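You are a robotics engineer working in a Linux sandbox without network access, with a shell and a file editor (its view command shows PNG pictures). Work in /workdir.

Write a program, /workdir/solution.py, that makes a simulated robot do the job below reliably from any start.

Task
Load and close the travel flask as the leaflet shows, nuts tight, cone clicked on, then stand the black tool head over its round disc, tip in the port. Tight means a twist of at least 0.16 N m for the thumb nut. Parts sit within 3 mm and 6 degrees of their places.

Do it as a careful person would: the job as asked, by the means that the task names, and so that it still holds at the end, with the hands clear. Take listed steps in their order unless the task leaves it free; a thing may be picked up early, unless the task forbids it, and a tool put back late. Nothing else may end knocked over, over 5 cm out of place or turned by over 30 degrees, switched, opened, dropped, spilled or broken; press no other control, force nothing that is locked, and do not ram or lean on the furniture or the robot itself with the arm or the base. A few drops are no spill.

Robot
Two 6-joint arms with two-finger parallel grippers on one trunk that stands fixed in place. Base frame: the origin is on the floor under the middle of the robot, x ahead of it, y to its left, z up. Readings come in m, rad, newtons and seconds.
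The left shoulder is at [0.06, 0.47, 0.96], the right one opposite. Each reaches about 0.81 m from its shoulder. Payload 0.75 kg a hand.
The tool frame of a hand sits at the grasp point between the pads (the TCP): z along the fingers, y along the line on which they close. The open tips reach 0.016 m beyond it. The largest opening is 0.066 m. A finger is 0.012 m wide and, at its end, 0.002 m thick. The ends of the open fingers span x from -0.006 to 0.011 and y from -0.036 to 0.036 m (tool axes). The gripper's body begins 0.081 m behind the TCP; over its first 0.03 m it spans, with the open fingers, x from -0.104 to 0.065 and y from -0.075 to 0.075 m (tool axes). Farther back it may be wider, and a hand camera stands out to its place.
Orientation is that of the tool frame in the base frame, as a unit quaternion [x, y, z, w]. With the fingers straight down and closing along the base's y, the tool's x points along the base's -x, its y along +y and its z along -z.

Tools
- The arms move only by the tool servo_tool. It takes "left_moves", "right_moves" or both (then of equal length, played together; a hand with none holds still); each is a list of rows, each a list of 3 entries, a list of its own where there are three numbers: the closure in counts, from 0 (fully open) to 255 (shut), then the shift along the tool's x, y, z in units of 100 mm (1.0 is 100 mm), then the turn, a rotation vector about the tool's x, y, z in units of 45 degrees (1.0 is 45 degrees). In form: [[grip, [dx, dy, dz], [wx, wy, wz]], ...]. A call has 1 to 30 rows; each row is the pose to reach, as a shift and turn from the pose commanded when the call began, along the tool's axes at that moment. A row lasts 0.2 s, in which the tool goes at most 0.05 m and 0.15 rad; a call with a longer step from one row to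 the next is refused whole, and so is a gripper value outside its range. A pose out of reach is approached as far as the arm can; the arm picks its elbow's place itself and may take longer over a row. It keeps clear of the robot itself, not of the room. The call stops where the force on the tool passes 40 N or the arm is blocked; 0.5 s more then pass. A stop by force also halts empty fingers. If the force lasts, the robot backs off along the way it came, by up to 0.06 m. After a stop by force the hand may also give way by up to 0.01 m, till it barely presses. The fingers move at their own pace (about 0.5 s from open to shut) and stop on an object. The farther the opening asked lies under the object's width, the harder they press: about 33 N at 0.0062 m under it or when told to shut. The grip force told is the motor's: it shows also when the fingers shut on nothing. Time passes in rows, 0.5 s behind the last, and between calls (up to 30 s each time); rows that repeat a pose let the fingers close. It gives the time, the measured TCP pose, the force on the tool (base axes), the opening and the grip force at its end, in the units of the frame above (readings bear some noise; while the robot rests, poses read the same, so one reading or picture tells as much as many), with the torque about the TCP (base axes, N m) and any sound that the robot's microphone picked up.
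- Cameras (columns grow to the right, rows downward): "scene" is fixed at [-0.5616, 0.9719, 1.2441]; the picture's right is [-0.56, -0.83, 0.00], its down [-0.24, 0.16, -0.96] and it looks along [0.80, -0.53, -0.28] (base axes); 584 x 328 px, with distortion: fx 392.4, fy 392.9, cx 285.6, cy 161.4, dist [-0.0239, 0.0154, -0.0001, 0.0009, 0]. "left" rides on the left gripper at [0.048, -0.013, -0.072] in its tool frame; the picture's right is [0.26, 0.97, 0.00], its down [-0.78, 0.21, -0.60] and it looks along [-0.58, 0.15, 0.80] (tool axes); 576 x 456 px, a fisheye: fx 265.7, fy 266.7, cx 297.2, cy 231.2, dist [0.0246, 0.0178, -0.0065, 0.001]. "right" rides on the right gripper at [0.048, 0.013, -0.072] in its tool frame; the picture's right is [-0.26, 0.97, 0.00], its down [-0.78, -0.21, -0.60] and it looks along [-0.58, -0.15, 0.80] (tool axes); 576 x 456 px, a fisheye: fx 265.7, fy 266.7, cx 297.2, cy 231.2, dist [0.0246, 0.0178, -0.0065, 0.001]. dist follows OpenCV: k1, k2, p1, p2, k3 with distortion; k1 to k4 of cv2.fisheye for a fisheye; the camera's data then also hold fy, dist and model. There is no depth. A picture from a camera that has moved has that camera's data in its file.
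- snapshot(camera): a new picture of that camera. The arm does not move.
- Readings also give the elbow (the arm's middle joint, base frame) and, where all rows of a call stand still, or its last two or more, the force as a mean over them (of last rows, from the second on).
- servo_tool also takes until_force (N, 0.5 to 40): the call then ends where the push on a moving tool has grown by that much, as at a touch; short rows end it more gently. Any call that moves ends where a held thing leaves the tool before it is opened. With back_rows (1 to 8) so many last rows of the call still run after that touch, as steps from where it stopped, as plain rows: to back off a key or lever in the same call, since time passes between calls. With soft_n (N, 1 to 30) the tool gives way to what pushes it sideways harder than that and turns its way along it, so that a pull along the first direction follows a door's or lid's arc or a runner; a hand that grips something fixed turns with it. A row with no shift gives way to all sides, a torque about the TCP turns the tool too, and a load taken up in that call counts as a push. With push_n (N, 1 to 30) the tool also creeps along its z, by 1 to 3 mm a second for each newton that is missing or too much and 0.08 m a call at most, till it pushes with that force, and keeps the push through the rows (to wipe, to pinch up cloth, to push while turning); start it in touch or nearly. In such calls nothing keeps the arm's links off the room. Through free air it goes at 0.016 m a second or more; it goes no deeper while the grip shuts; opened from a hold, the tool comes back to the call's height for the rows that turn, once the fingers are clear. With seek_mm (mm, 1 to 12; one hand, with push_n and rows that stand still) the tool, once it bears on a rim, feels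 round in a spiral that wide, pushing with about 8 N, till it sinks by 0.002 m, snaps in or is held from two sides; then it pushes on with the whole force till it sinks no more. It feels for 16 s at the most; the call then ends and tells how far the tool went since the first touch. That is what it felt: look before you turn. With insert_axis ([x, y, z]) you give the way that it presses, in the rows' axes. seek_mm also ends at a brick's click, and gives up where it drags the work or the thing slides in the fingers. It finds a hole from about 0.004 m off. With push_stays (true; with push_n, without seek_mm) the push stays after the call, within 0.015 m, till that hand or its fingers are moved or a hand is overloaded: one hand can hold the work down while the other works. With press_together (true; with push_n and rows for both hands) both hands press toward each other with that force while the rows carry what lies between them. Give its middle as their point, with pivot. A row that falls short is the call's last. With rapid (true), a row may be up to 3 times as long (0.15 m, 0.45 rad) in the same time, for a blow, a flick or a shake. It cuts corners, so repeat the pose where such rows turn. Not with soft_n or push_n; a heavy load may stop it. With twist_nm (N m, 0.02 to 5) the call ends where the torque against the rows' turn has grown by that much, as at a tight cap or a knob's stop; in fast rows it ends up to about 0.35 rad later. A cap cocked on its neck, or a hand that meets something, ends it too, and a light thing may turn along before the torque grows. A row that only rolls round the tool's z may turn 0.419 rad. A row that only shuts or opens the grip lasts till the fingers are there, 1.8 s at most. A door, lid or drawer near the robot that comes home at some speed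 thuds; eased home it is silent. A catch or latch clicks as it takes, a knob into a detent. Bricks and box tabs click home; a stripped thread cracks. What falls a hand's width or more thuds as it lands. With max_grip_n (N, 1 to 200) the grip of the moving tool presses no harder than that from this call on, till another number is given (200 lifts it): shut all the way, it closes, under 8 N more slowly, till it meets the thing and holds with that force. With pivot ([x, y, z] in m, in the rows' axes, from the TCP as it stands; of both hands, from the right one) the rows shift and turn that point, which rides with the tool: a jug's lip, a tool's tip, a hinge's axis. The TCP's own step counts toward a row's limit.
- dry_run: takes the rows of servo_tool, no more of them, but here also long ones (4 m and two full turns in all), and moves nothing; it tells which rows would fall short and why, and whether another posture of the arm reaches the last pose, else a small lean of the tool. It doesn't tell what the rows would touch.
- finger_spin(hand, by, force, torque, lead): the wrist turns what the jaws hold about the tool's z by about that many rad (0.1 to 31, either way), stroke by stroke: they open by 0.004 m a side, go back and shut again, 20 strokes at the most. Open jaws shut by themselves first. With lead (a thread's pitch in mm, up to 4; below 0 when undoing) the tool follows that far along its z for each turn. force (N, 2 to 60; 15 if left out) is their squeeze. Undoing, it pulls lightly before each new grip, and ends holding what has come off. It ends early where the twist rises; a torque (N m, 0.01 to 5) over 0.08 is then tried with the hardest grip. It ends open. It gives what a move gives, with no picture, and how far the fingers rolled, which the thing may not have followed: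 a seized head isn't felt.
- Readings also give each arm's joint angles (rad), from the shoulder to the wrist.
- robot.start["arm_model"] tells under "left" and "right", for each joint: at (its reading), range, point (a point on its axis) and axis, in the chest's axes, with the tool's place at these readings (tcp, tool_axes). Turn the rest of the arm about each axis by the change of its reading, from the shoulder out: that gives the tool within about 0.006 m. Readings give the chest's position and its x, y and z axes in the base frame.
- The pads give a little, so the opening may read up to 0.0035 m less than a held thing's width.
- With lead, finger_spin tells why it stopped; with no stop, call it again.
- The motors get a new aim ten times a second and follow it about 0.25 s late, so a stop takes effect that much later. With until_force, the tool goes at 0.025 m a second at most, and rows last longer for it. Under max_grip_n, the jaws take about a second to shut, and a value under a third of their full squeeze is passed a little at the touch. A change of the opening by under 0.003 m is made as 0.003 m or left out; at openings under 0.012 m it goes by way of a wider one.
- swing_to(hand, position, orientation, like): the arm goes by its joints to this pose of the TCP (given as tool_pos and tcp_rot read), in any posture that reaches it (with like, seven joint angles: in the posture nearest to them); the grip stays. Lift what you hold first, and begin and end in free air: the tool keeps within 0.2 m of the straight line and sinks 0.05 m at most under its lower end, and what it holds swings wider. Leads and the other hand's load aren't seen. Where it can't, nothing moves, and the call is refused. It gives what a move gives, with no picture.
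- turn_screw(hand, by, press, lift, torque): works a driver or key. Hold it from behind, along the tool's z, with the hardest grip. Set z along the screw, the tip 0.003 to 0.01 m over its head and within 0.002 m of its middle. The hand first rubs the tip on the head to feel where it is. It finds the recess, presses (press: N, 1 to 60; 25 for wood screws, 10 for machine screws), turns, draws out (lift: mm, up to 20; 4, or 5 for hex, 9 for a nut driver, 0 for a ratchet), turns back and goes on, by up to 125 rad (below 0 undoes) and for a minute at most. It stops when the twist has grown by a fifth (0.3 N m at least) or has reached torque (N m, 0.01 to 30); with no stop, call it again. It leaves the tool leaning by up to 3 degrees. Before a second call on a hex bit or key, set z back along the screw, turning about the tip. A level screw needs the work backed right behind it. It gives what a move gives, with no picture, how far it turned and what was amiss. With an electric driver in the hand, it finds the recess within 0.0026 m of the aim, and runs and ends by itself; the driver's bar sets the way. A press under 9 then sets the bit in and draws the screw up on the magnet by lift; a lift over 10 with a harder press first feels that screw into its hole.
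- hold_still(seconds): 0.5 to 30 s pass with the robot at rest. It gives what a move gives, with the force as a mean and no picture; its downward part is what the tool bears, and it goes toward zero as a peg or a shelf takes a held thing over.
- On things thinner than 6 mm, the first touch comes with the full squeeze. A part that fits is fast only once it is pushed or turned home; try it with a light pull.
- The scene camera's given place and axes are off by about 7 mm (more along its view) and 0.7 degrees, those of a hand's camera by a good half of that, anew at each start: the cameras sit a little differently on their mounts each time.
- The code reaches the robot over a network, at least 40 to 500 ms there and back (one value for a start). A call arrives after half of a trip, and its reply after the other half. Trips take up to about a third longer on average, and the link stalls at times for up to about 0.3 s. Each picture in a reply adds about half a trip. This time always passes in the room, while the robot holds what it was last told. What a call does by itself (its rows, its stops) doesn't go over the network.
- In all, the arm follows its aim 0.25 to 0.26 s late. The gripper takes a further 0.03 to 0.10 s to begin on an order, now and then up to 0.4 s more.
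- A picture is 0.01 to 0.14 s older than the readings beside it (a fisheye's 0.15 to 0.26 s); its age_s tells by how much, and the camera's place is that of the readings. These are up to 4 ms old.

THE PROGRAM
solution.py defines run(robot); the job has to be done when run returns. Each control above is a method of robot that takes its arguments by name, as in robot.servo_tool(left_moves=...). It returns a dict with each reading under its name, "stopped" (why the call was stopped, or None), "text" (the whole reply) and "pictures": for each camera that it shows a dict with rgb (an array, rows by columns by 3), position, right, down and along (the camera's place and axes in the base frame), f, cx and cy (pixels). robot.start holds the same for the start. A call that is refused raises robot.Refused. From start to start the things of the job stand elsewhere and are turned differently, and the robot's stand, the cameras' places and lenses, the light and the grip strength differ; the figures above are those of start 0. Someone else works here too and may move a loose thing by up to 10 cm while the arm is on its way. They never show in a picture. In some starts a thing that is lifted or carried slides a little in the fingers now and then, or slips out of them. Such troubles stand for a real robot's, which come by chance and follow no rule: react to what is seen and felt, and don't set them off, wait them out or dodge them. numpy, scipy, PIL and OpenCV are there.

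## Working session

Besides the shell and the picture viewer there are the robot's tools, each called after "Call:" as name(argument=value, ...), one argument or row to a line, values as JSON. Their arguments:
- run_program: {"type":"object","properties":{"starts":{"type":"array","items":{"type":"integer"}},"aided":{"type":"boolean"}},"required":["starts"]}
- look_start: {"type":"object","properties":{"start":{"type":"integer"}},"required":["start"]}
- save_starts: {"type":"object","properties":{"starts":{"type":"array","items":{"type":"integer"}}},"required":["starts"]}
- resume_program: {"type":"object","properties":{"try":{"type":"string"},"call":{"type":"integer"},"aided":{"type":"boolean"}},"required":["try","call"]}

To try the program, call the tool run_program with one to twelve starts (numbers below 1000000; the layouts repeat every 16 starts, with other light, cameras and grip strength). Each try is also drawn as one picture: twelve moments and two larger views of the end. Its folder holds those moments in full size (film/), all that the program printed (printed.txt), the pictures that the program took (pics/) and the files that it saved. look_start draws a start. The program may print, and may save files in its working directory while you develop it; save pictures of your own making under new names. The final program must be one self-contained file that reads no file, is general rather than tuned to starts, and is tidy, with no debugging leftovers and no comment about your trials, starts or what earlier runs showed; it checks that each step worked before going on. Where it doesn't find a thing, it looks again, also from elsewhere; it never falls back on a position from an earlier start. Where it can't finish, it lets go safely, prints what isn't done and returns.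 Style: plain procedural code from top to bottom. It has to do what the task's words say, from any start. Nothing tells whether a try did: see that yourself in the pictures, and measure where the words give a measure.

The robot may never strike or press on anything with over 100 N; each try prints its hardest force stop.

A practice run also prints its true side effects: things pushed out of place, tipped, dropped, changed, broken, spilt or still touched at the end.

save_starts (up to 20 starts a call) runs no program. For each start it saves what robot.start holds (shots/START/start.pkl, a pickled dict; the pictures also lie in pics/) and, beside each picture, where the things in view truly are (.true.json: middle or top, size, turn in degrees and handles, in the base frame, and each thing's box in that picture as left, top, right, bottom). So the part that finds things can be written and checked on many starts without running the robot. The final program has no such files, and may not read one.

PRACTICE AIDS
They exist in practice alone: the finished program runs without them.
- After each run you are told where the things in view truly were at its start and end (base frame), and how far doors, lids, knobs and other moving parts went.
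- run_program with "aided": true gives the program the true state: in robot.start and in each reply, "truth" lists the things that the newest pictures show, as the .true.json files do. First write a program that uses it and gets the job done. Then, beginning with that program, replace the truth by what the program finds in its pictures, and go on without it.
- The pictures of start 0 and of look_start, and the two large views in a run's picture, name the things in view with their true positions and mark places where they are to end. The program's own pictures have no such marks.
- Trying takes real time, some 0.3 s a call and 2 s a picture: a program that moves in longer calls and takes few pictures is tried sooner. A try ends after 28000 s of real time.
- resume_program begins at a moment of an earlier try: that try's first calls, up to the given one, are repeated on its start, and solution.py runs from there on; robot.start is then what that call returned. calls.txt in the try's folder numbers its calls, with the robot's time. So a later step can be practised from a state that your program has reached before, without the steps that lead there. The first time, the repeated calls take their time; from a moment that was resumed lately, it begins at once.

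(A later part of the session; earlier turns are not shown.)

```bash
cd /workdir; cat src/g_motion.py src/h_looking.py src/j_job.py dev.py exp.py solution.py build.py
```

```text
# ---------------------------------------------------------------- moving

FAST, SLOW, CREEP = 28 * MM, 9 * MM, 2 * MM
SHOULDER = np.eye(6)[1]


def order(name, **arguments):
    reply = getattr(cell.robot, name)(**arguments)
    take_readings(reply)
    return reply


def play(arm, aims, **options):
    """Command a row of joint aims. Gives the reason if the robot stopped on the way, else None."""
    for first in range(0, len(aims), 22):
        steps = gap(forward(arm.aim), forward(aims[first:first + 22])) / np.repeat([0.1, 45 * DEG], 3)
        rows = [[arm.grip, step[:3].tolist(), step[3:].tolist()] for step in steps]
        stopped = order("servo_tool", **{arm.name + "_moves": rows}, **options)["stopped"]
        arm.aim = aims[first:first + 22][-1]
        if stopped:
            arm.aim = arm.q - SAG * weight(arm.q)
            return stopped
    return None


def densely(vias, count=24):
    vias = np.array(vias)
    return np.vstack([np.linspace(a, b, count, endpoint=False) for a, b in zip(vias, vias[1:])] + [vias[-1]])


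def move(arm, vias, pace=FAST, rest=3, **options):
    """Go through joint readings, so far a row. Each joint is led by as much as friction holds it back."""
    path = densely([arm.q, *vias])
    steps = gap(forward(path[:-1]), forward(path[1:]))
    effort = np.r_[0, np.cumsum(np.maximum(length(steps[:, :3]) / pace, length(steps[:, 3:]) / min(0.105, 9 * pace)))]
    share = np.linspace(0, 1, int(1.2 * effort[-1]) + 3)[1:]
    share = share - 0.4 * np.sin(2 * np.pi * share) / (2 * np.pi) * 0.5
    lead = np.clip(arm.aim - arm.q + SAG * weight(arm.q), -STICK, STICK)
    arm.aim = arm.q - SAG * weight(arm.q) + lead
    expected, aims = arm.q, []
    for q in np.stack([np.interp(share * effort[-1], effort, column) for column in path.T], 1):
        moves = abs(q - expected) > 0.6e-3
        lead = np.where(moves, SLACK * np.sign(q - expected), lead)
        expected = np.where(moves, q, expected)
        aims.append(expected - SAG * weight(q) + lead)
    return play(arm, np.array(aims + aims[-1:] * rest), **options)


def glide(arm, *poses, pace=SLOW, **options):
    """Move the tool along straight lines through poses."""
    poses = [tool_pose(arm), *poses]
    way = np.vstack([between(A, B, np.arange(1, 6) / 5) for A, B in zip(poses, poses[1:])])
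    return move(arm, joints_for(arm, way), pace, **options)


def steer(arm, T, tolerance, point=np.eye(4), tries=6):
    """Correct the tool's pose till a point of the hand is where it would be at pose T."""
    for attempt in range(tries + 1):
        goal = joints_for(arm, T)
        wrist_off = abs(goal - arm.q)[3:] > [0.012, 0.012, 0.008]
        goal[3:] = np.where(wrist_off, goal[3:], arm.q[3:])
        for _ in range(2):
            near = tool_pose(arm, goal + np.r_[np.zeros((1, 6)), 1e-5 * np.eye(6)[:3]]) @ point
            goal[:3] += np.linalg.solve((near[1:, :3, 3] - near[0, :3, 3]).T / 1e-5, (T @ point - near[0])[:3, 3])
        miss = (tool_pose(arm) @ point - T @ point)[:3, 3]
        if attempt == tries or (length(miss * [1, 1, 0.5]) < tolerance and not wrist_off.any()):
            return length(miss[:2])
        move(arm, [goal], SLOW)


def set_opening(arm, opening):
    grip = int(np.clip(255 * (1 - opening / FULL_OPENING), 0, 255))
    if grip != arm.grip:
        arm.grip = grip
        play(arm, np.array([arm.aim] * 3))


def route(arm, goal):
    """The lowest free way to a posture: up at the shoulder, across, and down again."""
    part = arm.part
    load = apply(part.in_hand, part.shape.skin) if part else None
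    best = None
    lifts = [(a, b) for a in np.arange(7) * 0.07 for b in np.arange(7) * 0.07]
    for first, second in sorted(lifts, key=lambda lift: sum(lift) + 0.3 * max(lift)):
        vias = [arm.q - first * SHOULDER, goal - second * SHOULDER, goal]
        path = np.vstack([densely([arm.q, vias[0]], 3), densely(vias[:2], 22), densely(vias[1:], 3)])
        spare = clearance(arm, path, arm.opening, [part], load)
        tips = tool_pose(arm, path)[:, :3, 3]
        from_ends = length(tips - tips[0]), length(tips - tips[-1])
        wanted = np.minimum(np.minimum(spare[0] + 0.3 * from_ends[0], spare[-1] + 0.3 * from_ends[1]), 14 * MM)
        lack = max((wanted - spare).max(), (min(tips[0, 2], tips[-1, 2], 70 * MM) - tips[:, 2]).max())
        if best is None or lack < best[0]:
            best = lack, vias
        if lack < 2 * MM:
            break
    return best[1]


def park(arm):
    if not arm.parked:
        move(arm, route(arm, PARKED))
        arm.parked = True


def travel(arm, T):
    """Take a hand to a pose through free air, with the other one out of the way."""
    for other in cell.arms:
        if other is not arm:
            park(other)
    arm.parked = False
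    return move(arm, route(arm, joints_for(arm, T)))


PARKED = np.array([0, -0.3, 1.55, 0, 1.75, 0])


def swing(arm, q):
    """Go to a posture by the robot's own way, which also tells what it is commanded."""
    T = frame(position=arm.shoulder) @ forward(q)
    order("swing_to", hand=arm.name, position=T[:3, 3].tolist(),
          orientation=Rotation.from_matrix(T[:3, :3]).as_quat().tolist())
    arm.aim = q
# ---------------------------------------------------------------- looking

def snap(arm):
    order("hold_still", seconds=0.5)
    return new_view(arm, cell.robot.snapshot(camera=arm.name)["pictures"][arm.name])


def look(arm):
    view = snap(arm)
    localise(view)
    balance_colours(view)
    return view


def viewpoint(arm, point, away, unlike=()):
    """A hand pose that shows a point from so far beyond the finger tips, and its cost."""
    poses = (shift(*point) @ ROUND[:, None] @ turn(Y, np.pi + np.arange(-50, 51, 10) * DEG)
             @ shift(0, 0, -away - FINGER_TIP)).reshape(-1, 4, 4)
    cost, q = posture_cost(arm, poses)
    fine = np.isfinite(cost)
    if fine.any():
        cost[fine] += np.where(clearance(arm, q[fine], FULL_OPENING) > 14 * MM, 0, np.inf)
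    cost += np.where(poses[:, 2, 3] > 75 * MM, 0.1 * length(q - arm.q), np.inf)
    eyes = (poses @ arm.mount)[:, :3, 3]
    for view in unlike:
        cost += 2 * ramp(length(eyes - view.camera[:3, 3]), 90 * MM, 0)
    return poses[cost.argmin()], cost.min()


def look_at(point, away, unlike=(), arms=None):
    """Look at a point with whichever free hand sees it best."""
    options = [(*viewpoint(arm, point, away, unlike), arm) for arm in arms or cell.arms if not arm.part]
    T, cost, arm = min(options, key=lambda option: option[1] + 0.3 * option[2].parked)
    if not np.isfinite(cost):
        return None
    travel(arm, T)
    set_opening(arm, FULL_OPENING)
    return look(arm)


def find_flask():
    """Find the flask roughly with the left hand's camera and set the frame of the work there."""
    arm = cell.arms[0]
    view = new_view(arm, cell.robot.start["pictures"][arm.name])
    for x, y in ((0.3, 0.15), (0.34, 0.3), (0.32, 0), (0.42, 0.15), (0, 0)):
        point, strength = spot_flask(view)
        if strength > 0.24:
            for each in cell.arms:
                each.base = frame(position=each.shoulder - point)
            return
        if x:
            swing(arm, backward(shift(*([x, y, 1.07] - arm.shoulder)) @ turn(Y, 172 * DEG)))
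            view = snap(arm)
    raise Trouble("the flask was not found")


def calibrate(arm, target):
    """Learn how a hand's camera sits, against the light board, and where the arm stands."""
    views = []
    for attempt in range(4):
        travel(arm, viewpoint(arm, target + [0, 0.03 * attempt * arm.side, 0], 0.15, views)[0])
        for opening in (30 * MM, FULL_OPENING):
            set_opening(arm, opening)
            views.append(snap(arm))
        if calibrate_mount(arm, views) and localise(views[-1]):
            balance_colours(views[-1])
            return views[-1]
        arm.state, arm.doubt = np.zeros(30), np.diag(DOUBT ** 2)
    raise Trouble(f"the {arm.name} hand's camera does not find the board")


def believable(found):
    return found is not None and found.support > 0.45 and found.colour > 0.15 and found.score > 0.85


def settle_pose(part, views, found):
    """Where a fit has a part nearly upright on the level, fit it again as standing there."""
    T = found.pose
    levels = [z for z in (0, BENCH) if abs(T[2, 3] - z) < 3.9 * MM]
    if lean(T) > (9 if part.shape is NUT else 6) * DEG or not levels:
        return found
    level = fit_part(part, views, shift(z=levels[0] - T[2, 3]) @ tipped(T, UP), (1, 1, 0.3), (0.1, 0.1, 0.3))
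    return level if level.score > found.score - 0.08 else found


def turn_lid(views, T):
    """The lid's pose T turned so that its holes lie on dark spots; None if the pictures show no hole."""
    angles = np.arange(0, 180, 0.25) * DEG
    spots = np.vstack([circle(r * MM, LID_TOP, 8, y=y)[:, :3] for y in (-STUD_OFFSET, STUD_OFFSET) for r in (1.8, 5)])
    points, darkness = apply(T @ turn(Z, angles), spots), 0
    for view in views:
        pixels = project(view, points)
        shade = sample(view.image, pixels).mean(-1).reshape(-1, 2, 2, 8)
        seen = visible(view, points.reshape(-1, 3), view.others).reshape(-1, 2, 16).all(-1)
        darkness = darkness + (seen * np.maximum(shade[:, :, 1].min(-1) - shade[:, :, 0].mean(-1), 0)).sum(1)
    return T @ turn(Z, (angles[darkness.argmax()] + np.pi / 2) % np.pi - np.pi / 2) if darkness.max() > 0.06 else None


def survey():
    """Look over the board with both hands and find all parts."""
    views = []
    for arm, targets in zip(cell.arms, (((0, 0.22), (0, -0.03)), ((0, -0.2), (0, -0.33), (0.14, -0.2)))):
        views.append(calibrate(arm, np.r_[targets[0], 0]))
        for target in targets[1:]:
            views.append(look_at(np.r_[target, 0], 0.15, arms=[arm]))
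    views = [view for view in views if view and view.localised]
    for part in cell.parts:
        found = detect(part, views)
        if believable(found):
            part.pose = found.pose
    return views
# ---------------------------------------------------------------- the job

def set_up(robot):
    cell.robot = robot
    cell.arms = [new_arm("left", 1), new_arm("right", -1)]
    cell.parts = [Record(name=name, shape=shape, colour=colour, pose=None, arm=None, rise=30 * MM) for name, shape, colour in (
        ("lid", LID, "white"), ("disc", DISC, "white"), ("teal puck", PUCK, "teal"), ("purple puck", PUCK, "purple"),
        ("orange puck", PUCK, "orange"), ("tool head", TOOL, "black"), ("cone", CONE, "black"),
        ("first nut", NUT, "brass"), ("second nut", NUT, "brass"))]
    take_readings(robot.start)
    for arm in cell.arms:
        arm.aim = arm.q - SAG * weight(arm.q)
"""dev wrapper: logging, overlays, checkpoints"""
import sys,os,pickle,time,importlib,traceback,copy
sys.path.insert(0,'/workdir')
import numpy as np, cv2
cv2.setNumThreads(1)
import sol
from sol import *
np.set_printoptions(precision=1,suppress=True,linewidth=200)
NAMES={'teal mini puck':'teal puck','purple mini puck':'purple puck','orange mini puck':'orange puck','small ring lid':'lid','small round disc':'disc','port cone':'cone','thumb nut':'nut','tool head':'tool head'}
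D=Record(n=0,truth={},views=[],t0=time.time(),F=None,clock=0,last=None)
def log(*a):
    with open('log.txt','a') as f: print(f'[{D.n} {D.clock:.0f}s]',*a,file=f)
class Wrap:
    def __init__(s,r): s.r=r; s.start=r.start; s.Refused=r.Refused; s.note(r.start)
    def note(s,r):
        if r.get('truth'):
            for k in {t['name'] for t in r['truth']}: D.truth[k]=[t for t in r['truth'] if t['name']==k]
            if 'travel flask' in D.truth and D.F is None: D.F=np.r_[D.truth['travel flask'][0]['centre'][:2],.808]
        D.clock=r.get('clock',D.clock)
    def __getattr__(s,k):
        f=getattr(s.r,k)
        def g(**a):
            D.n+=1; r=f(**a); s.note(r); D.last=r
            extra=[l for l in r['text'].split('\n') if not l.startswith(('clock','left_','right_','chest','head pan'))]
            if k!='snapshot' and (r['stopped'] or extra): log('  !',k,r['stopped'],'|',' '.join(extra)[:400])
            return r
        return g
def truth_of(part):
    c=(pose_of(part)@part.shape.middle)[:3,3]; o=[t for k,ts in D.truth.items() if k in NAMES and part.name.endswith(NAMES[k]) for t in ts]
    if not o or D.F is None: return ''
    t=min(o,key=lambda t:length(t['centre']-D.F-c)); return f"true-est {(t['centre']-D.F-c)*1e3} tilt {t['tilt']} yaw {t['yaw']}"
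def describe(T): return f'{T[:3,3]*1e3} lean {lean(T)/DEG:.1f} az {np.arctan2(T[1,2],T[0,2])/DEG:.0f}'
def draw(view,curves,s=1.0,cols=((0,255,0),(0,0,255),(255,0,255),(0,255,255))):
    im=cv2.resize(np.ascontiguousarray(view.rgb[...,::-1]),None,fx=s,fy=s,interpolation=cv2.INTER_CUBIC)
    cs,_=cv2.findContours(view.free,cv2.RETR_LIST,cv2.CHAIN_APPROX_NONE); cv2.drawContours(im,[(c*s).astype(int) for c in cs],-1,(255,0,0),1)
    for k,c in enumerate(curves):
        for u in project(view,c[:,:3]):
            if abs(u).max()<2000: cv2.circle(im,(int(((u[0]+.5)*s-.5)*16),int(((u[1]+.5)*s-.5)*16)),11,cols[min(k,len(cols)-1)],-1,cv2.LINE_AA,4)
    return im
def overlay(view,s=1.0):
    B=bodies(); cs=[LANDMARKS[visible(view,LANDMARKS[:,:3],B)]]; c=[np.zeros((0,6))]
    for sh,T in B[3:]:
        o=outline(sh,T,view.camera[:3,3]); c.append(o[visible(view,o[:,:3],[b for b in B if b[1] is not T])])
    return draw(view,cs+[np.vstack(c)],s)
def slim(v): return Record(**{k:x for k,x in vars(v).items() if k not in('image','hsv','glare','like','open','others','free','arm')},hand=v.arm.name)
def state():
    return copy.deepcopy({k:v for k,v in vars(cell).items() if k!='robot'} ,{id(s):s for s in SHAPES.values()})
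SHAPES=dict(PUCK=PUCK,NUT=NUT,CONE=CONE,DISC=DISC,LID=LID,TOOL=TOOL)
class P(pickle.Pickler):
    def persistent_id(s,o):
        for k,x in SHAPES.items():
            if o is x: return k
class U(pickle.Unpickler):
    def persistent_load(s,k): return SHAPES[k]
def dump(o,f): P(open(f,'wb')).dump(o)
def load(f): return U(open(f,'rb')).load()
def checkpoint(tag=''):
    os.makedirs('ck',exist_ok=True); dump(dict(cell=state(),n=D.n,F=D.F),f'ck/{D.n}.pkl'); log('== checkpoint',D.n,tag)
def restore(f):
    d=load(f); vars(cell).update(d['cell']); D.n=d['n']; D.F=d['F']
def revive(f):
    """load a saved look: restores the cell as it was and gives the view"""
    d=load(f); vars(cell).update(d['cell']); v=d['view']; v.arm=[a for a in cell.arms if a.name==v.hand][0]; v.truth=d['truth']; v.F=d['F']
    v.image=cv2.GaussianBlur(np.sqrt(v.rgb.astype(np.float32)/255),(0,0),0.7); v.free=np.ones(v.rgb.shape[:2],np.uint8); mask_fingers(v); balance_colours(v); return v
def hook():
    if hasattr(sol,'_hooked'): return
    sol._hooked=True; bc=sol.balance_colours
    def balance(view):
        bc(view); view.n=D.n
        if cell.__dict__.get('robot') is not None:
            os.makedirs('lk',exist_ok=True); dump(dict(cell=state(),view=slim(view),truth=D.truth,F=D.F),f'lk/{D.n:04d}.pkl')
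            if not view.localised or view.support<.55: log('  look: weak localisation',round(view.support,2))
    sol.balance_colours=balance
def run(robot):
    import exp; importlib.reload(exp); hook(); D.n=0; D.truth={}; D.F=None; w=Wrap(robot); cell.robot=w; t=time.process_time()
    try: exp.run(w)
    except Exception: log(traceback.format_exc()); print(traceback.format_exc()[-600:])
    print('calls',D.n,'clock',D.clock,'cpu',round(time.process_time()-t))
from dev import *
def run(robot):
    set_up(robot); find_flask(); views=survey()
    for p in cell.parts: log(p.name,*( (describe(p.pose),truth_of(p)) if p.pose is not None else ('MISSING',)))
    cv2.imwrite('survey.jpg',np.vstack([np.hstack([overlay(v) for v in (views*2)[k:k+3]]) for k in(0,3)]))
    checkpoint()
    arm=cell.arms[0]; rng=np.random.default_rng(0)
    for k in range(12):
        T=shift(*rng.uniform([-.05,-.05,.15],[.03,.05,.17]))@turn(Z,rng.uniform(-1.5,.5))@turn(Y,np.pi+rng.uniform(-.4,0))
        if not in_reach(joints_for(arm,T)): continue
        travel(arm,T); o=[]
        for j in range(7):
            o.append((tool_pose(arm)-T)[:3,3]*1e3); steer(arm,T,0,tries=1)
        log(' '.join(map(str,o)))
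import sys; sys.path.insert(0,'/workdir')
from dev import run
import glob
open('/workdir/sol.py','w').write('\n\n'.join(open(f).read().rstrip('\n')+'\n' for f in sorted(glob.glob('/workdir/src/*.py'))))
```

```bash
cd /workdir; cat runs/007_start0/log.txt; cat runs/007_start1/log.txt; ls runs/007_start0 runs/007_start0/lk runs/007_start0/ck
```

```text
[1 4s]   ! servo_tool None | right joints allow a turn about the tool's z of: [2.967, -2.967]
[2 9s]   ! servo_tool None | left joints allow a turn about the tool's z of: [3.665, -2.269]
[3 10s]   ! servo_tool None | left joints allow a turn about the tool's z of: [3.665, -2.269]
[6 13s]   ! servo_tool None | left joints allow a turn about the tool's z of: [3.665, -2.269]
[9 18s]   ! servo_tool None | left joints allow a turn about the tool's z of: [3.491, -2.443]
[12 24s]   ! servo_tool None | left joints allow a turn about the tool's z of: [2.967, -2.967]
[13 29s]   ! servo_tool None | right joints allow a turn about the tool's z of: [3.142, -2.793]
[14 30s]   ! servo_tool None | right joints allow a turn about the tool's z of: [3.142, -2.793]
[15 32s]   ! servo_tool None | right joints allow a turn about the tool's z of: [3.142, -2.793]
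[18 34s]   ! servo_tool None | right joints allow a turn about the tool's z of: [3.142, -2.793]
[21 38s]   ! servo_tool None | right joints allow a turn about the tool's z of: [3.316, -2.618]
[24 44s]   ! servo_tool None | right joints allow a turn about the tool's z of: [4.887, -1.222]
[25 46s]   ! servo_tool None | right joints allow a turn about the tool's z of: [5.061, -0.873]
[27 47s] lid [ -0.4 225.3  -0.1] lean 0.7 az -123 true-est [ 0.4 -0.2  0.1] tilt 0 yaw -90.0
[27 47s] disc [  45.3 -184.    -0.8] lean 0.5 az -73 true-est [-0.3 -0.9  0.8] tilt 0 yaw -90.0
[27 47s] teal puck [ -79.5 -340.5   -1.6] lean 1.2 az 64 true-est [1.3 0.1 1.6] tilt 0 yaw -90.0
[27 47s] purple puck [  95.9 -383.8   -0.2] lean 16.0 az -92 true-est [-0.7  0.8 -1. ] tilt 18 yaw 44.0
[27 47s] orange puck [  25.6 -307.9   -0.4] lean 0.2 az 57 true-est [-0.6 -0.2  0.4] tilt 0 yaw -180.0
[27 47s] tool head [ 188.1 -276.    -1.2] lean 81.8 az 89 true-est [0.1 0.5 5. ] tilt 83 yaw 147.0
[27 47s] cone [ -68.  -154.1    3.5] lean 0.3 az -84 true-est [ 0.  -0.8 -4. ] tilt 0 yaw -90.0
[27 47s] first nut [  83.9 -295.1   -0.1] lean 1.4 az 165 true-est [-0.7  0.  -0.4] tilt 0 yaw -50.0
[27 47s] second nut [-136.6 -272.4    4.1] lean 92.4 az -3 true-est [ 6.1 -1.2  0.2] tilt 90 yaw 88.0
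[27 47s] == checkpoint 27 
[28 62s]   ! servo_tool None | right joints allow a turn about the tool's z of: [3.84, -2.094]
[29 66s]   ! servo_tool None | right joints allow a turn about the tool's z of: [2.967, -2.967]
[30 71s]   ! servo_tool None | left joints allow a turn about the tool's z of: [2.269, -3.84]
[31 72s]   ! servo_tool None | left joints allow a turn about the tool's z of: [2.269, -3.84]
[32 74s]   ! servo_tool None | left joints allow a turn about the tool's z of: [2.269, -3.84]
[33 75s]   ! servo_tool None | left joints allow a turn about the tool's z of: [2.269, -3.84]
[34 77s]   ! servo_tool None | left joints allow a turn about the tool's z of: [2.269, -3.84]
[35 78s]   ! servo_tool None | left joints allow a turn about the tool's z of: [2.269, -3.84]
[36 80s]   ! servo_tool None | left joints allow a turn about the tool's z of: [2.269, -3.84]
[37 82s]   ! servo_tool None | left joints allow a turn about the tool's z of: [2.269, -3.84]
[37 82s] [-0.8  0.4 -0.2] [ 0.4 -0.9 -0.4] [-0.3 -0.8 -3.4] [-0.9  1.1 -3.4] [ 0.   0.9 -1.4] [ 0.1  0.8 -0.8] [ 0.1  0.7 -0.5]
[38 86s]   ! servo_tool None | left joints allow a turn about the tool's z of: [3.316, -2.793]
[39 87s]   ! servo_tool None | left joints allow a turn about the tool's z of: [3.316, -2.793]
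[40 89s]   ! servo_tool None | left joints allow a turn about the tool's z of: [3.316, -2.793]
[41 90s]   ! servo_tool None | left joints allow a turn about the tool's z of: [3.316, -2.793]
[42 92s]   ! servo_tool None | left joints allow a turn about the tool's z of: [3.316, -2.793]
[43 94s]   ! servo_tool None | left joints allow a turn about the tool's z of: [3.316, -2.793]
[44 95s]   ! servo_tool None | left joints allow a turn about the tool's z of: [3.316, -2.793]
[45 97s]   ! servo_tool None | left joints allow a turn about the tool's z of: [3.316, -2.793]
[45 97s] [ 0.3  0.6 -1.8] [0.3 0.8 0.1] [0.8 0.3 0.3] [-0.7  1.3 -2.7] [-0.8  1.4 -1.3] [ 0.4  0.7 -0.6] [ 0.4  0.6 -0.1]
[46 100s]   ! servo_tool None | left joints allow a turn about the tool's z of: [2.269, -3.665]
[47 102s]   ! servo_tool None | left joints allow a turn about the tool's z of: [2.269, -3.665]
[48 104s]   ! servo_tool None | left joints allow a turn about the tool's z of: [2.269, -3.665]
[49 105s]   ! servo_tool None | left joints allow a turn about the tool's z of: [2.269, -3.665]
[50 107s]   ! servo_tool None | left joints allow a turn about the tool's z of: [2.269, -3.665]
[51 108s]   ! servo_tool None | left joints allow a turn about the tool's z of: [2.269, -3.665]
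[52 110s]   ! servo_tool None | left joints allow a turn about the tool's z of: [2.269, -3.665]
[53 111s]   ! servo_tool None | left joints allow a turn about the tool's z of: [2.269, -3.665]
[53 111s] [ 1.1 -1.2 -0.4] [-0.3 -0.  -1.4] [ 0.1 -0.6 -1.5] [-1.4  0.8 -2. ] [-0.4  1.  -1.5] [0.1 0.6 0.2] [1.1 0.8 0.5]
[54 114s]   ! servo_tool None | left joints allow a turn about the tool's z of: [2.793, -3.316]
[55 116s]   ! servo_tool None | left joints allow a turn about the tool's z of: [2.793, -3.316]
[56 117s]   ! servo_tool None | left joints allow a turn about the tool's z of: [2.793, -3.316]
[57 119s]   ! servo_tool None | left joints allow a turn about the tool's z of: [2.793, -3.316]
[58 120s]   ! servo_tool None | left joints allow a turn about the tool's z of: [2.793, -3.316]
[59 122s]   ! servo_tool None | left joints allow a turn about the tool's z of: [2.793, -3.316]
[60 124s]   ! servo_tool None | left joints allow a turn about the tool's z of: [2.793, -3.316]
[61 125s]   ! servo_tool None | left joints allow a turn about the tool's z of: [2.793, -3.316]
[61 125s] [ 0.5  0.2 -0.9] [-0.1 -0.3  0.1] [ 0.1  0.8 -0.1] [ 1.  -0.2 -0. ] [ 0.2  0.3 -0.8] [-0.8  0.  -1. ] [ 0.7 -1.2  1.7]
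[62 128s]   ! servo_tool None | left joints allow a turn about the tool's z of: [3.665, -2.269]
[63 130s]   ! servo_tool None | left joints allow a turn about the tool's z of: [3.665, -2.269]
[64 131s]   ! servo_tool None | left joints allow a turn about the tool's z of: [3.665, -2.269]
[65 133s]   ! servo_tool None | left joints allow a turn about the tool's z of: [3.665, -2.269]
[66 134s]   ! servo_tool None | left joints allow a turn about the tool's z of: [3.665, -2.269]
[67 136s]   ! servo_tool None | left joints allow a turn about the tool's z of: [3.665, -2.269]
[68 138s]   ! servo_tool None | left joints allow a turn about the tool's z of: [3.665, -2.269]
[69 139s]   ! servo_tool None | left joints allow a turn about the tool's z of: [3.665, -2.269]
[69 139s] [0.6 0.3 0.3] [-0.1  1.2 -1.6] [-0.3  0.5 -0.4] [ 0.  -0.3  1.1] [-0.2 -0.5 -0.4] [-0.8  0.2 -1. ] [0.2 0.1 0.4]
[70 141s]   ! servo_tool None | left joints allow a turn about the tool's z of: [3.491, -2.443]
[71 143s]   ! servo_tool None | left joints allow a turn about the tool's z of: [3.491, -2.443]
[72 144s]   ! servo_tool None | left joints allow a turn about the tool's z of: [3.491, -2.443]
[73 146s]   ! servo_tool None | left joints allow a turn about the tool's z of: [3.491, -2.443]
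[74 148s]   ! servo_tool None | left joints allow a turn about the tool's z of: [3.491, -2.443]
[75 149s]   ! servo_tool None | left joints allow a turn about the tool's z of: [3.491, -2.443]
[76 151s]   ! servo_tool None | left joints allow a turn about the tool's z of: [3.491, -2.443]
[77 152s]   ! servo_tool None | left joints allow a turn about the tool's z of: [3.491, -2.443]
[77 152s] [-0.1 -0.6  0.2] [-0.1 -0.5  0.2] [-0.2 -0.3  0.2] [-0.2 -0.2  0.3] [ 0.2 -0.7 -1.4] [-0.2 -0.2 -0.3] [-0.3 -0.1 -0.3]
[78 154s]   ! servo_tool None | left joints allow a turn about the tool's z of: [3.665, -2.269]
[79 156s]   ! servo_tool None | left joints allow a turn about the tool's z of: [3.665, -2.269]
[80 157s]   ! servo_tool None | left joints allow a turn about the tool's z of: [3.665, -2.269]
[81 159s]   ! servo_tool None | left joints allow a turn about the tool's z of: [3.665, -2.269]
[82 160s]   ! servo_tool None | left joints allow a turn about the tool's z of: [3.665, -2.269]
[83 162s]   ! servo_tool None | left joints allow a turn about the tool's z of: [3.665, -2.269]
[84 164s]   ! servo_tool None | left joints allow a turn about the tool's z of: [3.665, -2.269]
[85 165s]   ! servo_tool None | left joints allow a turn about the tool's z of: [3.665, -2.269]
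[85 165s] [ 0.5  0.3 -1. ] [ 1.3  0.8 -1.5] [-0.5  0.6 -2.1] [-1.1 -0.3 -1. ] [-0.4 -0.8 -0. ] [-1.2  1.  -0.5] [ 0.3 -0.3  0.6]
[86 168s]   ! servo_tool None | left joints allow a turn about the tool's z of: [4.363, -1.745]
[87 169s]   ! servo_tool None | left joints allow a turn about the tool's z of: [4.363, -1.745]
[88 171s]   ! servo_tool None | left joints allow a turn about the tool's z of: [4.363, -1.745]
[89 172s]   ! servo_tool None | left joints allow a turn about the tool's z of: [4.363, -1.745]
[90 174s]   ! servo_tool None | left joints allow a turn about the tool's z of: [4.363, -1.745]
[91 175s]   ! servo_tool None | left joints allow a turn about the tool's z of: [4.363, -1.745]
[92 177s]   ! servo_tool None | left joints allow a turn about the tool's z of: [4.363, -1.745]
[93 179s]   ! servo_tool None | left joints allow a turn about the tool's z of: [4.363, -1.745]
[93 179s] [-0.2  0.4  0.1] [ 0.9 -1.   0.8] [ 0.1 -0.9  0.5] [-0.1 -0.7  0. ] [-0.3 -0.5  0.1] [-0.  -0.4  0.2] [ 0.3  0.6 -0.6]
[94 183s]   ! servo_tool None | left joints allow a turn about the tool's z of: [2.793, -3.142]
[95 184s]   ! servo_tool None | left joints allow a turn about the tool's z of: [2.793, -3.142]
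[96 186s]   ! servo_tool None | left joints allow a turn about the tool's z of: [2.793, -3.142]
[97 187s]   ! servo_tool None | left joints allow a turn about the tool's z of: [2.793, -3.142]
[98 189s]   ! servo_tool None | left joints allow a turn about the tool's z of: [2.793, -3.142]
[99 191s]   ! servo_tool None | left joints allow a turn about the tool's z of: [2.793, -3.142]
[100 192s]   ! servo_tool None | left joints allow a turn about the tool's z of: [2.793, -3.142]
[101 194s]   ! servo_tool None | left joints allow a turn about the tool's z of: [2.793, -3.142]
[101 194s] [ 0.5 -0.3 -1.3] [-0.4  1.2 -2.4] [-0.3  0.4 -0.5] [ 0.9 -0.5  1.6] [-0.3 -0.8 -0.6] [-1.2  0.5 -1. ] [ 1.3 -0.5  0.3]
[102 196s]   ! servo_tool None | left joints allow a turn about the tool's z of: [2.269, -3.665]
[103 198s]   ! servo_tool None | left joints allow a turn about the tool's z of: [2.269, -3.665]
[104 200s]   ! servo_tool None | left joints allow a turn about the tool's z of: [2.269, -3.665]
[105 201s]   ! servo_tool None | left joints allow a turn about the tool's z of: [2.269, -3.665]
[106 203s]   ! servo_tool None | left joints allow a turn about the tool's z of: [2.269, -3.665]
[107 204s]   ! servo_tool None | left joints allow a turn about the tool's z of: [2.269, -3.665]
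[108 206s]   ! servo_tool None | left joints allow a turn about the tool's z of: [2.269, -3.665]
[109 208s]   ! servo_tool None | left joints allow a turn about the tool's z of: [2.269, -3.665]
[109 208s] [-0.6 -0.1  0.6] [ 0.7 -0.4  1.6] [ 0.3  0.3 -0.1] [ 0.1  0.1 -0.6] [-0.6 -0.4 -0.9] [ 1.3 -0.3  0.9] [ 0.7 -0.8  0. ]
[110 210s]   ! servo_tool None | left joints allow a turn about the tool's z of: [2.269, -3.84]
[111 211s]   ! servo_tool None | left joints allow a turn about the tool's z of: [2.269, -3.84]
[112 213s]   ! servo_tool None | left joints allow a turn about the tool's z of: [2.269, -3.84]
[113 214s]   ! servo_tool None | left joints allow a turn about the tool's z of: [2.269, -3.84]
[114 216s]   ! servo_tool None | left joints allow a turn about the tool's z of: [2.269, -3.84]
[115 217s]   ! servo_tool None | left joints allow a turn about the tool's z of: [2.269, -3.84]
[116 219s]   ! servo_tool None | left joints allow a turn about the tool's z of: [2.269, -3.84]
[117 220s]   ! servo_tool None | left joints allow a turn about the tool's z of: [2.269, -3.84]
[117 220s] [ 0.1  0.2 -0.5] [ 0.1  0.3 -0.5] [ 0.   0.5 -0.3] [ 0.3 -0.4  0.3] [-0.8 -0.7 -0.8] [-0.7 -0.9  1.2] [ 0.9 -1.4  1.5]
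[118 223s]   ! servo_tool None | left joints allow a turn about the tool's z of: [2.618, -3.316]
[119 224s]   ! servo_tool None | left joints allow a turn about the tool's z of: [2.618, -3.491]
[120 226s]   ! servo_tool None | left joints allow a turn about the tool's z of: [2.618, -3.316]
[121 228s]   ! servo_tool None | left joints allow a turn about the tool's z of: [2.618, -3.316]
[122 229s]   ! servo_tool None | left joints allow a turn about the tool's z of: [2.618, -3.316]
[123 231s]   ! servo_tool None | left joints allow a turn about the tool's z of: [2.618, -3.316]
[124 232s]   ! servo_tool None | left joints allow a turn about the tool's z of: [2.618, -3.316]
[125 234s]   ! servo_tool None | left joints allow a turn about the tool's z of: [2.618, -3.316]
[125 234s] [ 1.5  0.5 -0.7] [ 0.5  1.2 -0.1] [0.6 0.4 0.1] [ 0.5  0.1 -1.4] [-0.5  0.2 -1.7] [ 0.3 -1.3 -0.3] [-0.5 -0.5 -0.1]
[1 3s]   ! servo_tool None | right joints allow a turn about the tool's z of: [2.967, -2.967]
[2 8s]   ! servo_tool None | left joints allow a turn about the tool's z of: [3.491, -2.618]
[3 9s]   ! servo_tool None | left joints allow a turn about the tool's z of: [3.491, -2.618]
[6 12s]   ! servo_tool None | left joints allow a turn about the tool's z of: [3.491, -2.618]
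[9 16s]   ! servo_tool None | left joints allow a turn about the tool's z of: [3.142, -2.793]
[11 17s]   look: weak localisation 0.42
[12 23s]   ! servo_tool None | left joints allow a turn about the tool's z of: [2.967, -2.967]
[13 24s]   ! servo_tool None | left joints allow a turn about the tool's z of: [2.967, -2.967]
[14 29s]   ! servo_tool None | right joints allow a turn about the tool's z of: [2.967, -2.967]
[15 30s]   ! servo_tool None | right joints allow a turn about the tool's z of: [2.967, -2.967]
[18 33s]   ! servo_tool None | right joints allow a turn about the tool's z of: [2.967, -2.967]
[21 36s]   ! servo_tool None | right joints allow a turn about the tool's z of: [2.967, -3.142]
[24 41s]   ! servo_tool None | right joints allow a turn about the tool's z of: [2.793, -3.142]
[26 42s] lid [ 13.3 242.3 -27.6] lean 1.6 az -146 true-est [-13.2 -17.2  27.6] tilt 0 yaw -90.0
[26 42s] disc [  45.  -184.     0.2] lean 0.3 az -73 true-est [ 0.  -0.9 -0.2] tilt 0 yaw -90.0
[26 42s] teal puck [-113.  -280.3    2.2] lean 13.0 az -62 true-est [-6.3  2.7 -2.6] tilt 21 yaw 102.0
[26 42s] purple puck MISSING
[26 42s] orange puck [  -4.  -371.8    0.6] lean 0.8 az 90 true-est [ 0.   0.5 -0.6] tilt 0 yaw 126.0
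[26 42s] tool head [ 187.4 -274.4   -0.4] lean 82.6 az 88 true-est [-0.1 -1.3  5.5] tilt 83 yaw 147.0
[26 42s] cone [ -68.4 -152.3   -0.5] lean 0.6 az -28 true-est [ 0.3 -2.6 -0. ] tilt 0 yaw -90.0
[26 42s] first nut [ -16.2 -293.6   -0.3] lean 5.2 az -1 true-est [ 0.5 -0.4 -0.2] tilt 0 yaw 115.0
[26 42s] second nut [-106.  -212.1   -0.2] lean 4.1 az 94 true-est [ 1.  -1.5 -0.3] tilt 0 yaw 150.0
[26 42s] == checkpoint 26 
[27 56s]   ! servo_tool None | right joints allow a turn about the tool's z of: [2.967, -2.967]
[28 57s]   ! servo_tool None | right joints allow a turn about the tool's z of: [2.967, -2.967]
[29 62s]   ! servo_tool None | left joints allow a turn about the tool's z of: [2.443, -3.491]
[30 63s]   ! servo_tool None | left joints allow a turn about the tool's z of: [2.443, -3.491]
[31 65s]   ! servo_tool None | left joints allow a turn about the tool's z of: [2.443, -3.491]
[32 66s]   ! servo_tool None | left joints allow a turn about the tool's z of: [2.443, -3.491]
[33 68s]   ! servo_tool None | left joints allow a turn about the tool's z of: [2.443, -3.491]
[34 70s]   ! servo_tool None | left joints allow a turn about the tool's z of: [2.443, -3.491]
[35 71s]   ! servo_tool None | left joints allow a turn about the tool's z of: [2.443, -3.491]
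[36 73s]   ! servo_tool None | left joints allow a turn about the tool's z of: [2.443, -3.491]
[37 74s]   ! servo_tool None | left joints allow a turn about the tool's z of: [2.443, -3.491]
[37 74s] [ 0.6 -1.6  0. ] [-0.6  0.  -2.1] [-0.2  0.1 -0.9] [-0.2  0.1 -0.4] [0.1 0.1 0.1] [0.3 0.3 0.7] [ 0.2 -0.2  0.6]
[38 78s]   ! servo_tool None | left joints allow a turn about the tool's z of: [3.491, -2.443]
[39 80s]   ! servo_tool None | left joints allow a turn about the tool's z of: [3.491, -2.443]
[40 82s]   ! servo_tool None | left joints allow a turn about the tool's z of: [3.491, -2.443]
[41 83s]   ! servo_tool None | left joints allow a turn about the tool's z of: [3.491, -2.443]
[42 85s]   ! servo_tool None | left joints allow a turn about the tool's z of: [3.491, -2.443]
[43 86s]   ! servo_tool None | left joints allow a turn about the tool's z of: [3.491, -2.443]
[44 88s]   ! servo_tool None | left joints allow a turn about the tool's z of: [3.491, -2.443]
[45 90s]   ! servo_tool None | left joints allow a turn about the tool's z of: [3.491, -2.443]
[45 90s] [0.9 0.7 0.2] [0.7 0.8 0. ] [ 0.1  1.1 -1. ] [0.5 0.6 3. ] [ 0.5 -0.4 -1.8] [ 0.7 -0.9 -2.1] [-0.  -0.6 -2.3]
[46 92s]   ! servo_tool None | left joints allow a turn about the tool's z of: [2.967, -2.967]
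[47 94s]   ! servo_tool None | left joints allow a turn about the tool's z of: [2.967, -2.967]
[48 96s]   ! servo_tool None | left joints allow a turn about the tool's z of: [2.967, -2.967]
[49 97s]   ! servo_tool None | left joints allow a turn about the tool's z of: [2.967, -2.967]
[50 99s]   ! servo_tool None | left joints allow a turn about the tool's z of: [2.967, -2.967]
[51 100s]   ! servo_tool None | left joints allow a turn about the tool's z of: [2.967, -2.967]
[52 102s]   ! servo_tool None | left joints allow a turn about the tool's z of: [2.967, -2.967]
[53 104s]   ! servo_tool None | left joints allow a turn about the tool's z of: [2.967, -2.967]
[53 104s] [ 0.3 -0.8 -0.9] [-1.2  0.8 -0.6] [-1.   0.7 -0.4] [-0.5  0.3 -0.4] [-0.  -0.1  0.6] [ 0.3 -0.4  0.8] [ 0.6 -0.2 -0.3]
[54 107s]   ! servo_tool None | left joints allow a turn about the tool's z of: [3.84, -2.094]
[55 108s]   ! servo_tool None | left joints allow a turn about the tool's z of: [3.84, -2.094]
[56 110s]   ! servo_tool None | left joints allow a turn about the tool's z of: [3.84, -2.094]
[57 111s]   ! servo_tool None | left joints allow a turn about the tool's z of: [3.84, -2.094]
[58 113s]   ! servo_tool None | left joints allow a turn about the tool's z of: [3.84, -2.094]
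[59 115s]   ! servo_tool None | left joints allow a turn about the tool's z of: [3.84, -2.094]
[60 116s]   ! servo_tool None | left joints allow a turn about the tool's z of: [3.84, -2.094]
[61 118s]   ! servo_tool None | left joints allow a turn about the tool's z of: [3.84, -2.094]
[61 118s] [-0.9  1.1  1.6] [-0.2 -0.4  1.6] [ 1.3 -0.5  1.4] [-0.6  0.2 -3. ] [-1.2  1.2 -2.3] [-0.4  0.1  1.4] [0.1 0.2 1.7]
[62 120s]   ! servo_tool None | left joints allow a turn about the tool's z of: [3.84, -2.094]
[63 122s]   ! servo_tool None | left joints allow a turn about the tool's z of: [3.84, -2.094]
[64 123s]   ! servo_tool None | left joints allow a turn about the tool's z of: [3.84, -2.094]
[65 125s]   ! servo_tool None | left joints allow a turn about the tool's z of: [3.84, -2.094]
[66 126s]   ! servo_tool None | left joints allow a turn about the tool's z of: [3.84, -2.094]
[67 128s]   ! servo_tool None | left joints allow a turn about the tool's z of: [3.84, -2.094]
[68 130s]   ! servo_tool None | left joints allow a turn about the tool's z of: [3.84, -2.094]
[69 131s]   ! servo_tool None | left joints allow a turn about the tool's z of: [3.84, -2.094]
[69 131s] [-1.6 -0.7  1.2] [ 0.6 -0.6  1.4] [-0.8  1.2 -1.9] [ 0.8  1.2 -1.6] [ 1.   0.7 -0.5] [ 1.1 -0.   0.6] [ 0.   0.7 -0.4]
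[70 133s]   ! servo_tool None | left joints allow a turn about the tool's z of: [4.014, -2.094]
[71 135s]   ! servo_tool None | left joints allow a turn about the tool's z of: [4.014, -2.094]
[72 136s]   ! servo_tool None | left joints allow a turn about the tool's z of: [4.014, -2.094]
[73 138s]   ! servo_tool None | left joints allow a turn about the tool's z of: [4.014, -2.094]
[74 140s]   ! servo_tool None | left joints allow a turn about the tool's z of: [4.014, -2.094]
[75 141s]   ! servo_tool None | left joints allow a turn about the tool's z of: [4.014, -2.094]
[76 143s]   ! servo_tool None | left joints allow a turn about the tool's z of: [4.014, -2.094]
[77 144s]   ! servo_tool None | left joints allow a turn about the tool's z of: [4.014, -2.094]
[77 144s] [0.4 2.6 0.4] [ 0.4 -0.2  2.4] [ 0.5 -0.5 -1.7] [ 0.3 -1.7 -1.1] [-0.1 -0.8 -1.3] [ 0.8 -1.3 -1.8] [ 0.2 -0.4 -2.8]
[78 147s]   ! servo_tool None | left joints allow a turn about the tool's z of: [4.363, -1.571]
[79 148s]   ! servo_tool None | left joints allow a turn about the tool's z of: [4.363, -1.571]
[80 150s]   ! servo_tool None | left joints allow a turn about the tool's z of: [4.363, -1.571]
[81 152s]   ! servo_tool None | left joints allow a turn about the tool's z of: [4.363, -1.571]
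[82 153s]   ! servo_tool None | left joints allow a turn about the tool's z of: [4.363, -1.571]
[83 155s]   ! servo_tool None | left joints allow a turn about the tool's z of: [4.363, -1.571]
[84 156s]   ! servo_tool None | left joints allow a turn about the tool's z of: [4.363, -1.571]
[85 158s]   ! servo_tool None | left joints allow a turn about the tool's z of: [4.363, -1.571]
[85 158s] [ 1.  -0.  -0.7] [ 0.8  0.1 -0.5] [-0.2  0.5 -1. ] [ 0.  -0.5  0.3] [ 0.2 -0.7  0.5] [ 0.1 -0.8  0.5] [-0.3  0.1 -1.2]
[86 162s]   ! servo_tool None | left joints allow a turn about the tool's z of: [3.142, -2.793]
[87 164s]   ! servo_tool None | left joints allow a turn about the tool's z of: [3.142, -2.793]
[88 165s]   ! servo_tool None | left joints allow a turn about the tool's z of: [3.142, -2.793]
[89 167s]   ! servo_tool None | left joints allow a turn about the tool's z of: [3.142, -2.793]
[90 169s]   ! servo_tool None | left joints allow a turn about the tool's z of: [3.142, -2.793]
[91 170s]   ! servo_tool None | left joints allow a turn about the tool's z of: [3.142, -2.793]
[92 172s]   ! servo_tool None | left joints allow a turn about the tool's z of: [3.142, -2.793]
[93 173s]   ! servo_tool None | left joints allow a turn about the tool's z of: [3.142, -2.793]
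[93 173s] [ 0.8 -0.5 -1.5] [-0.4  0.5 -1.8] [ 1.2 -2.4  3.1] [ 0.4 -1.2  0.6] [ 0.4 -0.8  0.6] [-0.2 -0.7  0.8] [-0.4 -0.2  0.8]
[94 176s]   ! servo_tool None | left joints allow a turn about the tool's z of: [2.618, -3.316]
[95 178s]   ! servo_tool None | left joints allow a turn about the tool's z of: [2.618, -3.316]
[96 180s]   ! servo_tool None | left joints allow a turn about the tool's z of: [2.618, -3.316]
[97 181s]   ! servo_tool None | left joints allow a turn about the tool's z of: [2.618, -3.316]
[98 183s]   ! servo_tool None | left joints allow a turn about the tool's z of: [2.618, -3.316]
[99 184s]   ! servo_tool None | left joints allow a turn about the tool's z of: [2.618, -3.316]
[100 186s]   ! servo_tool None | left joints allow a turn about the tool's z of: [2.618, -3.316]
[101 188s]   ! servo_tool None | left joints allow a turn about the tool's z of: [2.618, -3.316]
[101 188s] [ 0.3 -0.5  1.4] [-1.3  1.6 -5.5] [ 0.2 -0.5  3.6] [-1.2  1.9  0.2] [ 1.1 -0.6  2.8] [-0.5 -0.5 -3.4] [-0.1 -0.8  0.8]
[102 190s]   ! servo_tool None | left joints allow a turn about the tool's z of: [2.443, -3.491]
[103 191s]   ! servo_tool None | left joints allow a turn about the tool's z of: [2.443, -3.491]
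[104 193s]   ! servo_tool None | left joints allow a turn about the tool's z of: [2.443, -3.491]
[105 194s]   ! servo_tool None | left joints allow a turn about the tool's z of: [2.443, -3.491]
[106 196s]   ! servo_tool None | left joints allow a turn about the tool's z of: [2.443, -3.491]
[107 198s]   ! servo_tool None | left joints allow a turn about the tool's z of: [2.443, -3.491]
[108 199s]   ! servo_tool None | left joints allow a turn about the tool's z of: [2.443, -3.491]
[109 201s]   ! servo_tool None | left joints allow a turn about the tool's z of: [2.443, -3.491]
[109 201s] [ 0.1  0.2 -0.4] [ 0.4 -0.1  1.7] [ 1.  -0.3  1.3] [-0.5 -1.4  0.7] [-0.8  0.5  0.7] [ 1.1 -0.9  3. ] [-0.8  1.  -1.9]
[110 203s]   ! servo_tool None | left joints allow a turn about the tool's z of: [2.967, -3.142]
[111 205s]   ! servo_tool None | left joints allow a turn about the tool's z of: [2.967, -3.142]
[112 206s]   ! servo_tool None | left joints allow a turn about the tool's z of: [2.967, -3.142]
[113 208s]   ! servo_tool None | left joints allow a turn about the tool's z of: [2.967, -3.142]
[114 210s]   ! servo_tool None | left joints allow a turn about the tool's z of: [2.967, -3.142]
[115 211s]   ! servo_tool None | left joints allow a turn about the tool's z of: [2.967, -3.142]
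[116 213s]   ! servo_tool None | left joints allow a turn about the tool's z of: [2.967, -3.142]
[117 214s]   ! servo_tool None | left joints allow a turn about the tool's z of: [2.967, -3.142]
[117 214s] [ 1.1 -1.   0.9] [ 0.2 -0.3  1.2] [-1.6  1.5 -1.6] [0.4 0.3 1.3] [0.5 0.  2.3] [ 0.1  0.2 -1.1] [-2.6  0.4  0.3]
runs/007_start0:
calls.txt
ck
film
film.png
lk
log.txt
pics
printed.txt
solution.py
survey.jpg

runs/007_start0/ck:
27.pkl

runs/007_start0/lk:
0008.pkl
0011.pkl
0020.pkl
0023.pkl
0027.pkl
```

```bash
cd /workdir; python3 - <<'E'
import re
s=open('dev.py').read()
s=s.replace("not l.startswith(('clock','left_','right_','chest','head pan'))","not l.startswith(('clock','left_','right_','chest','head pan','left joints allow','right joints allow'))")
open('dev.py','w').write(s)
E
```

```text
(no output)
```

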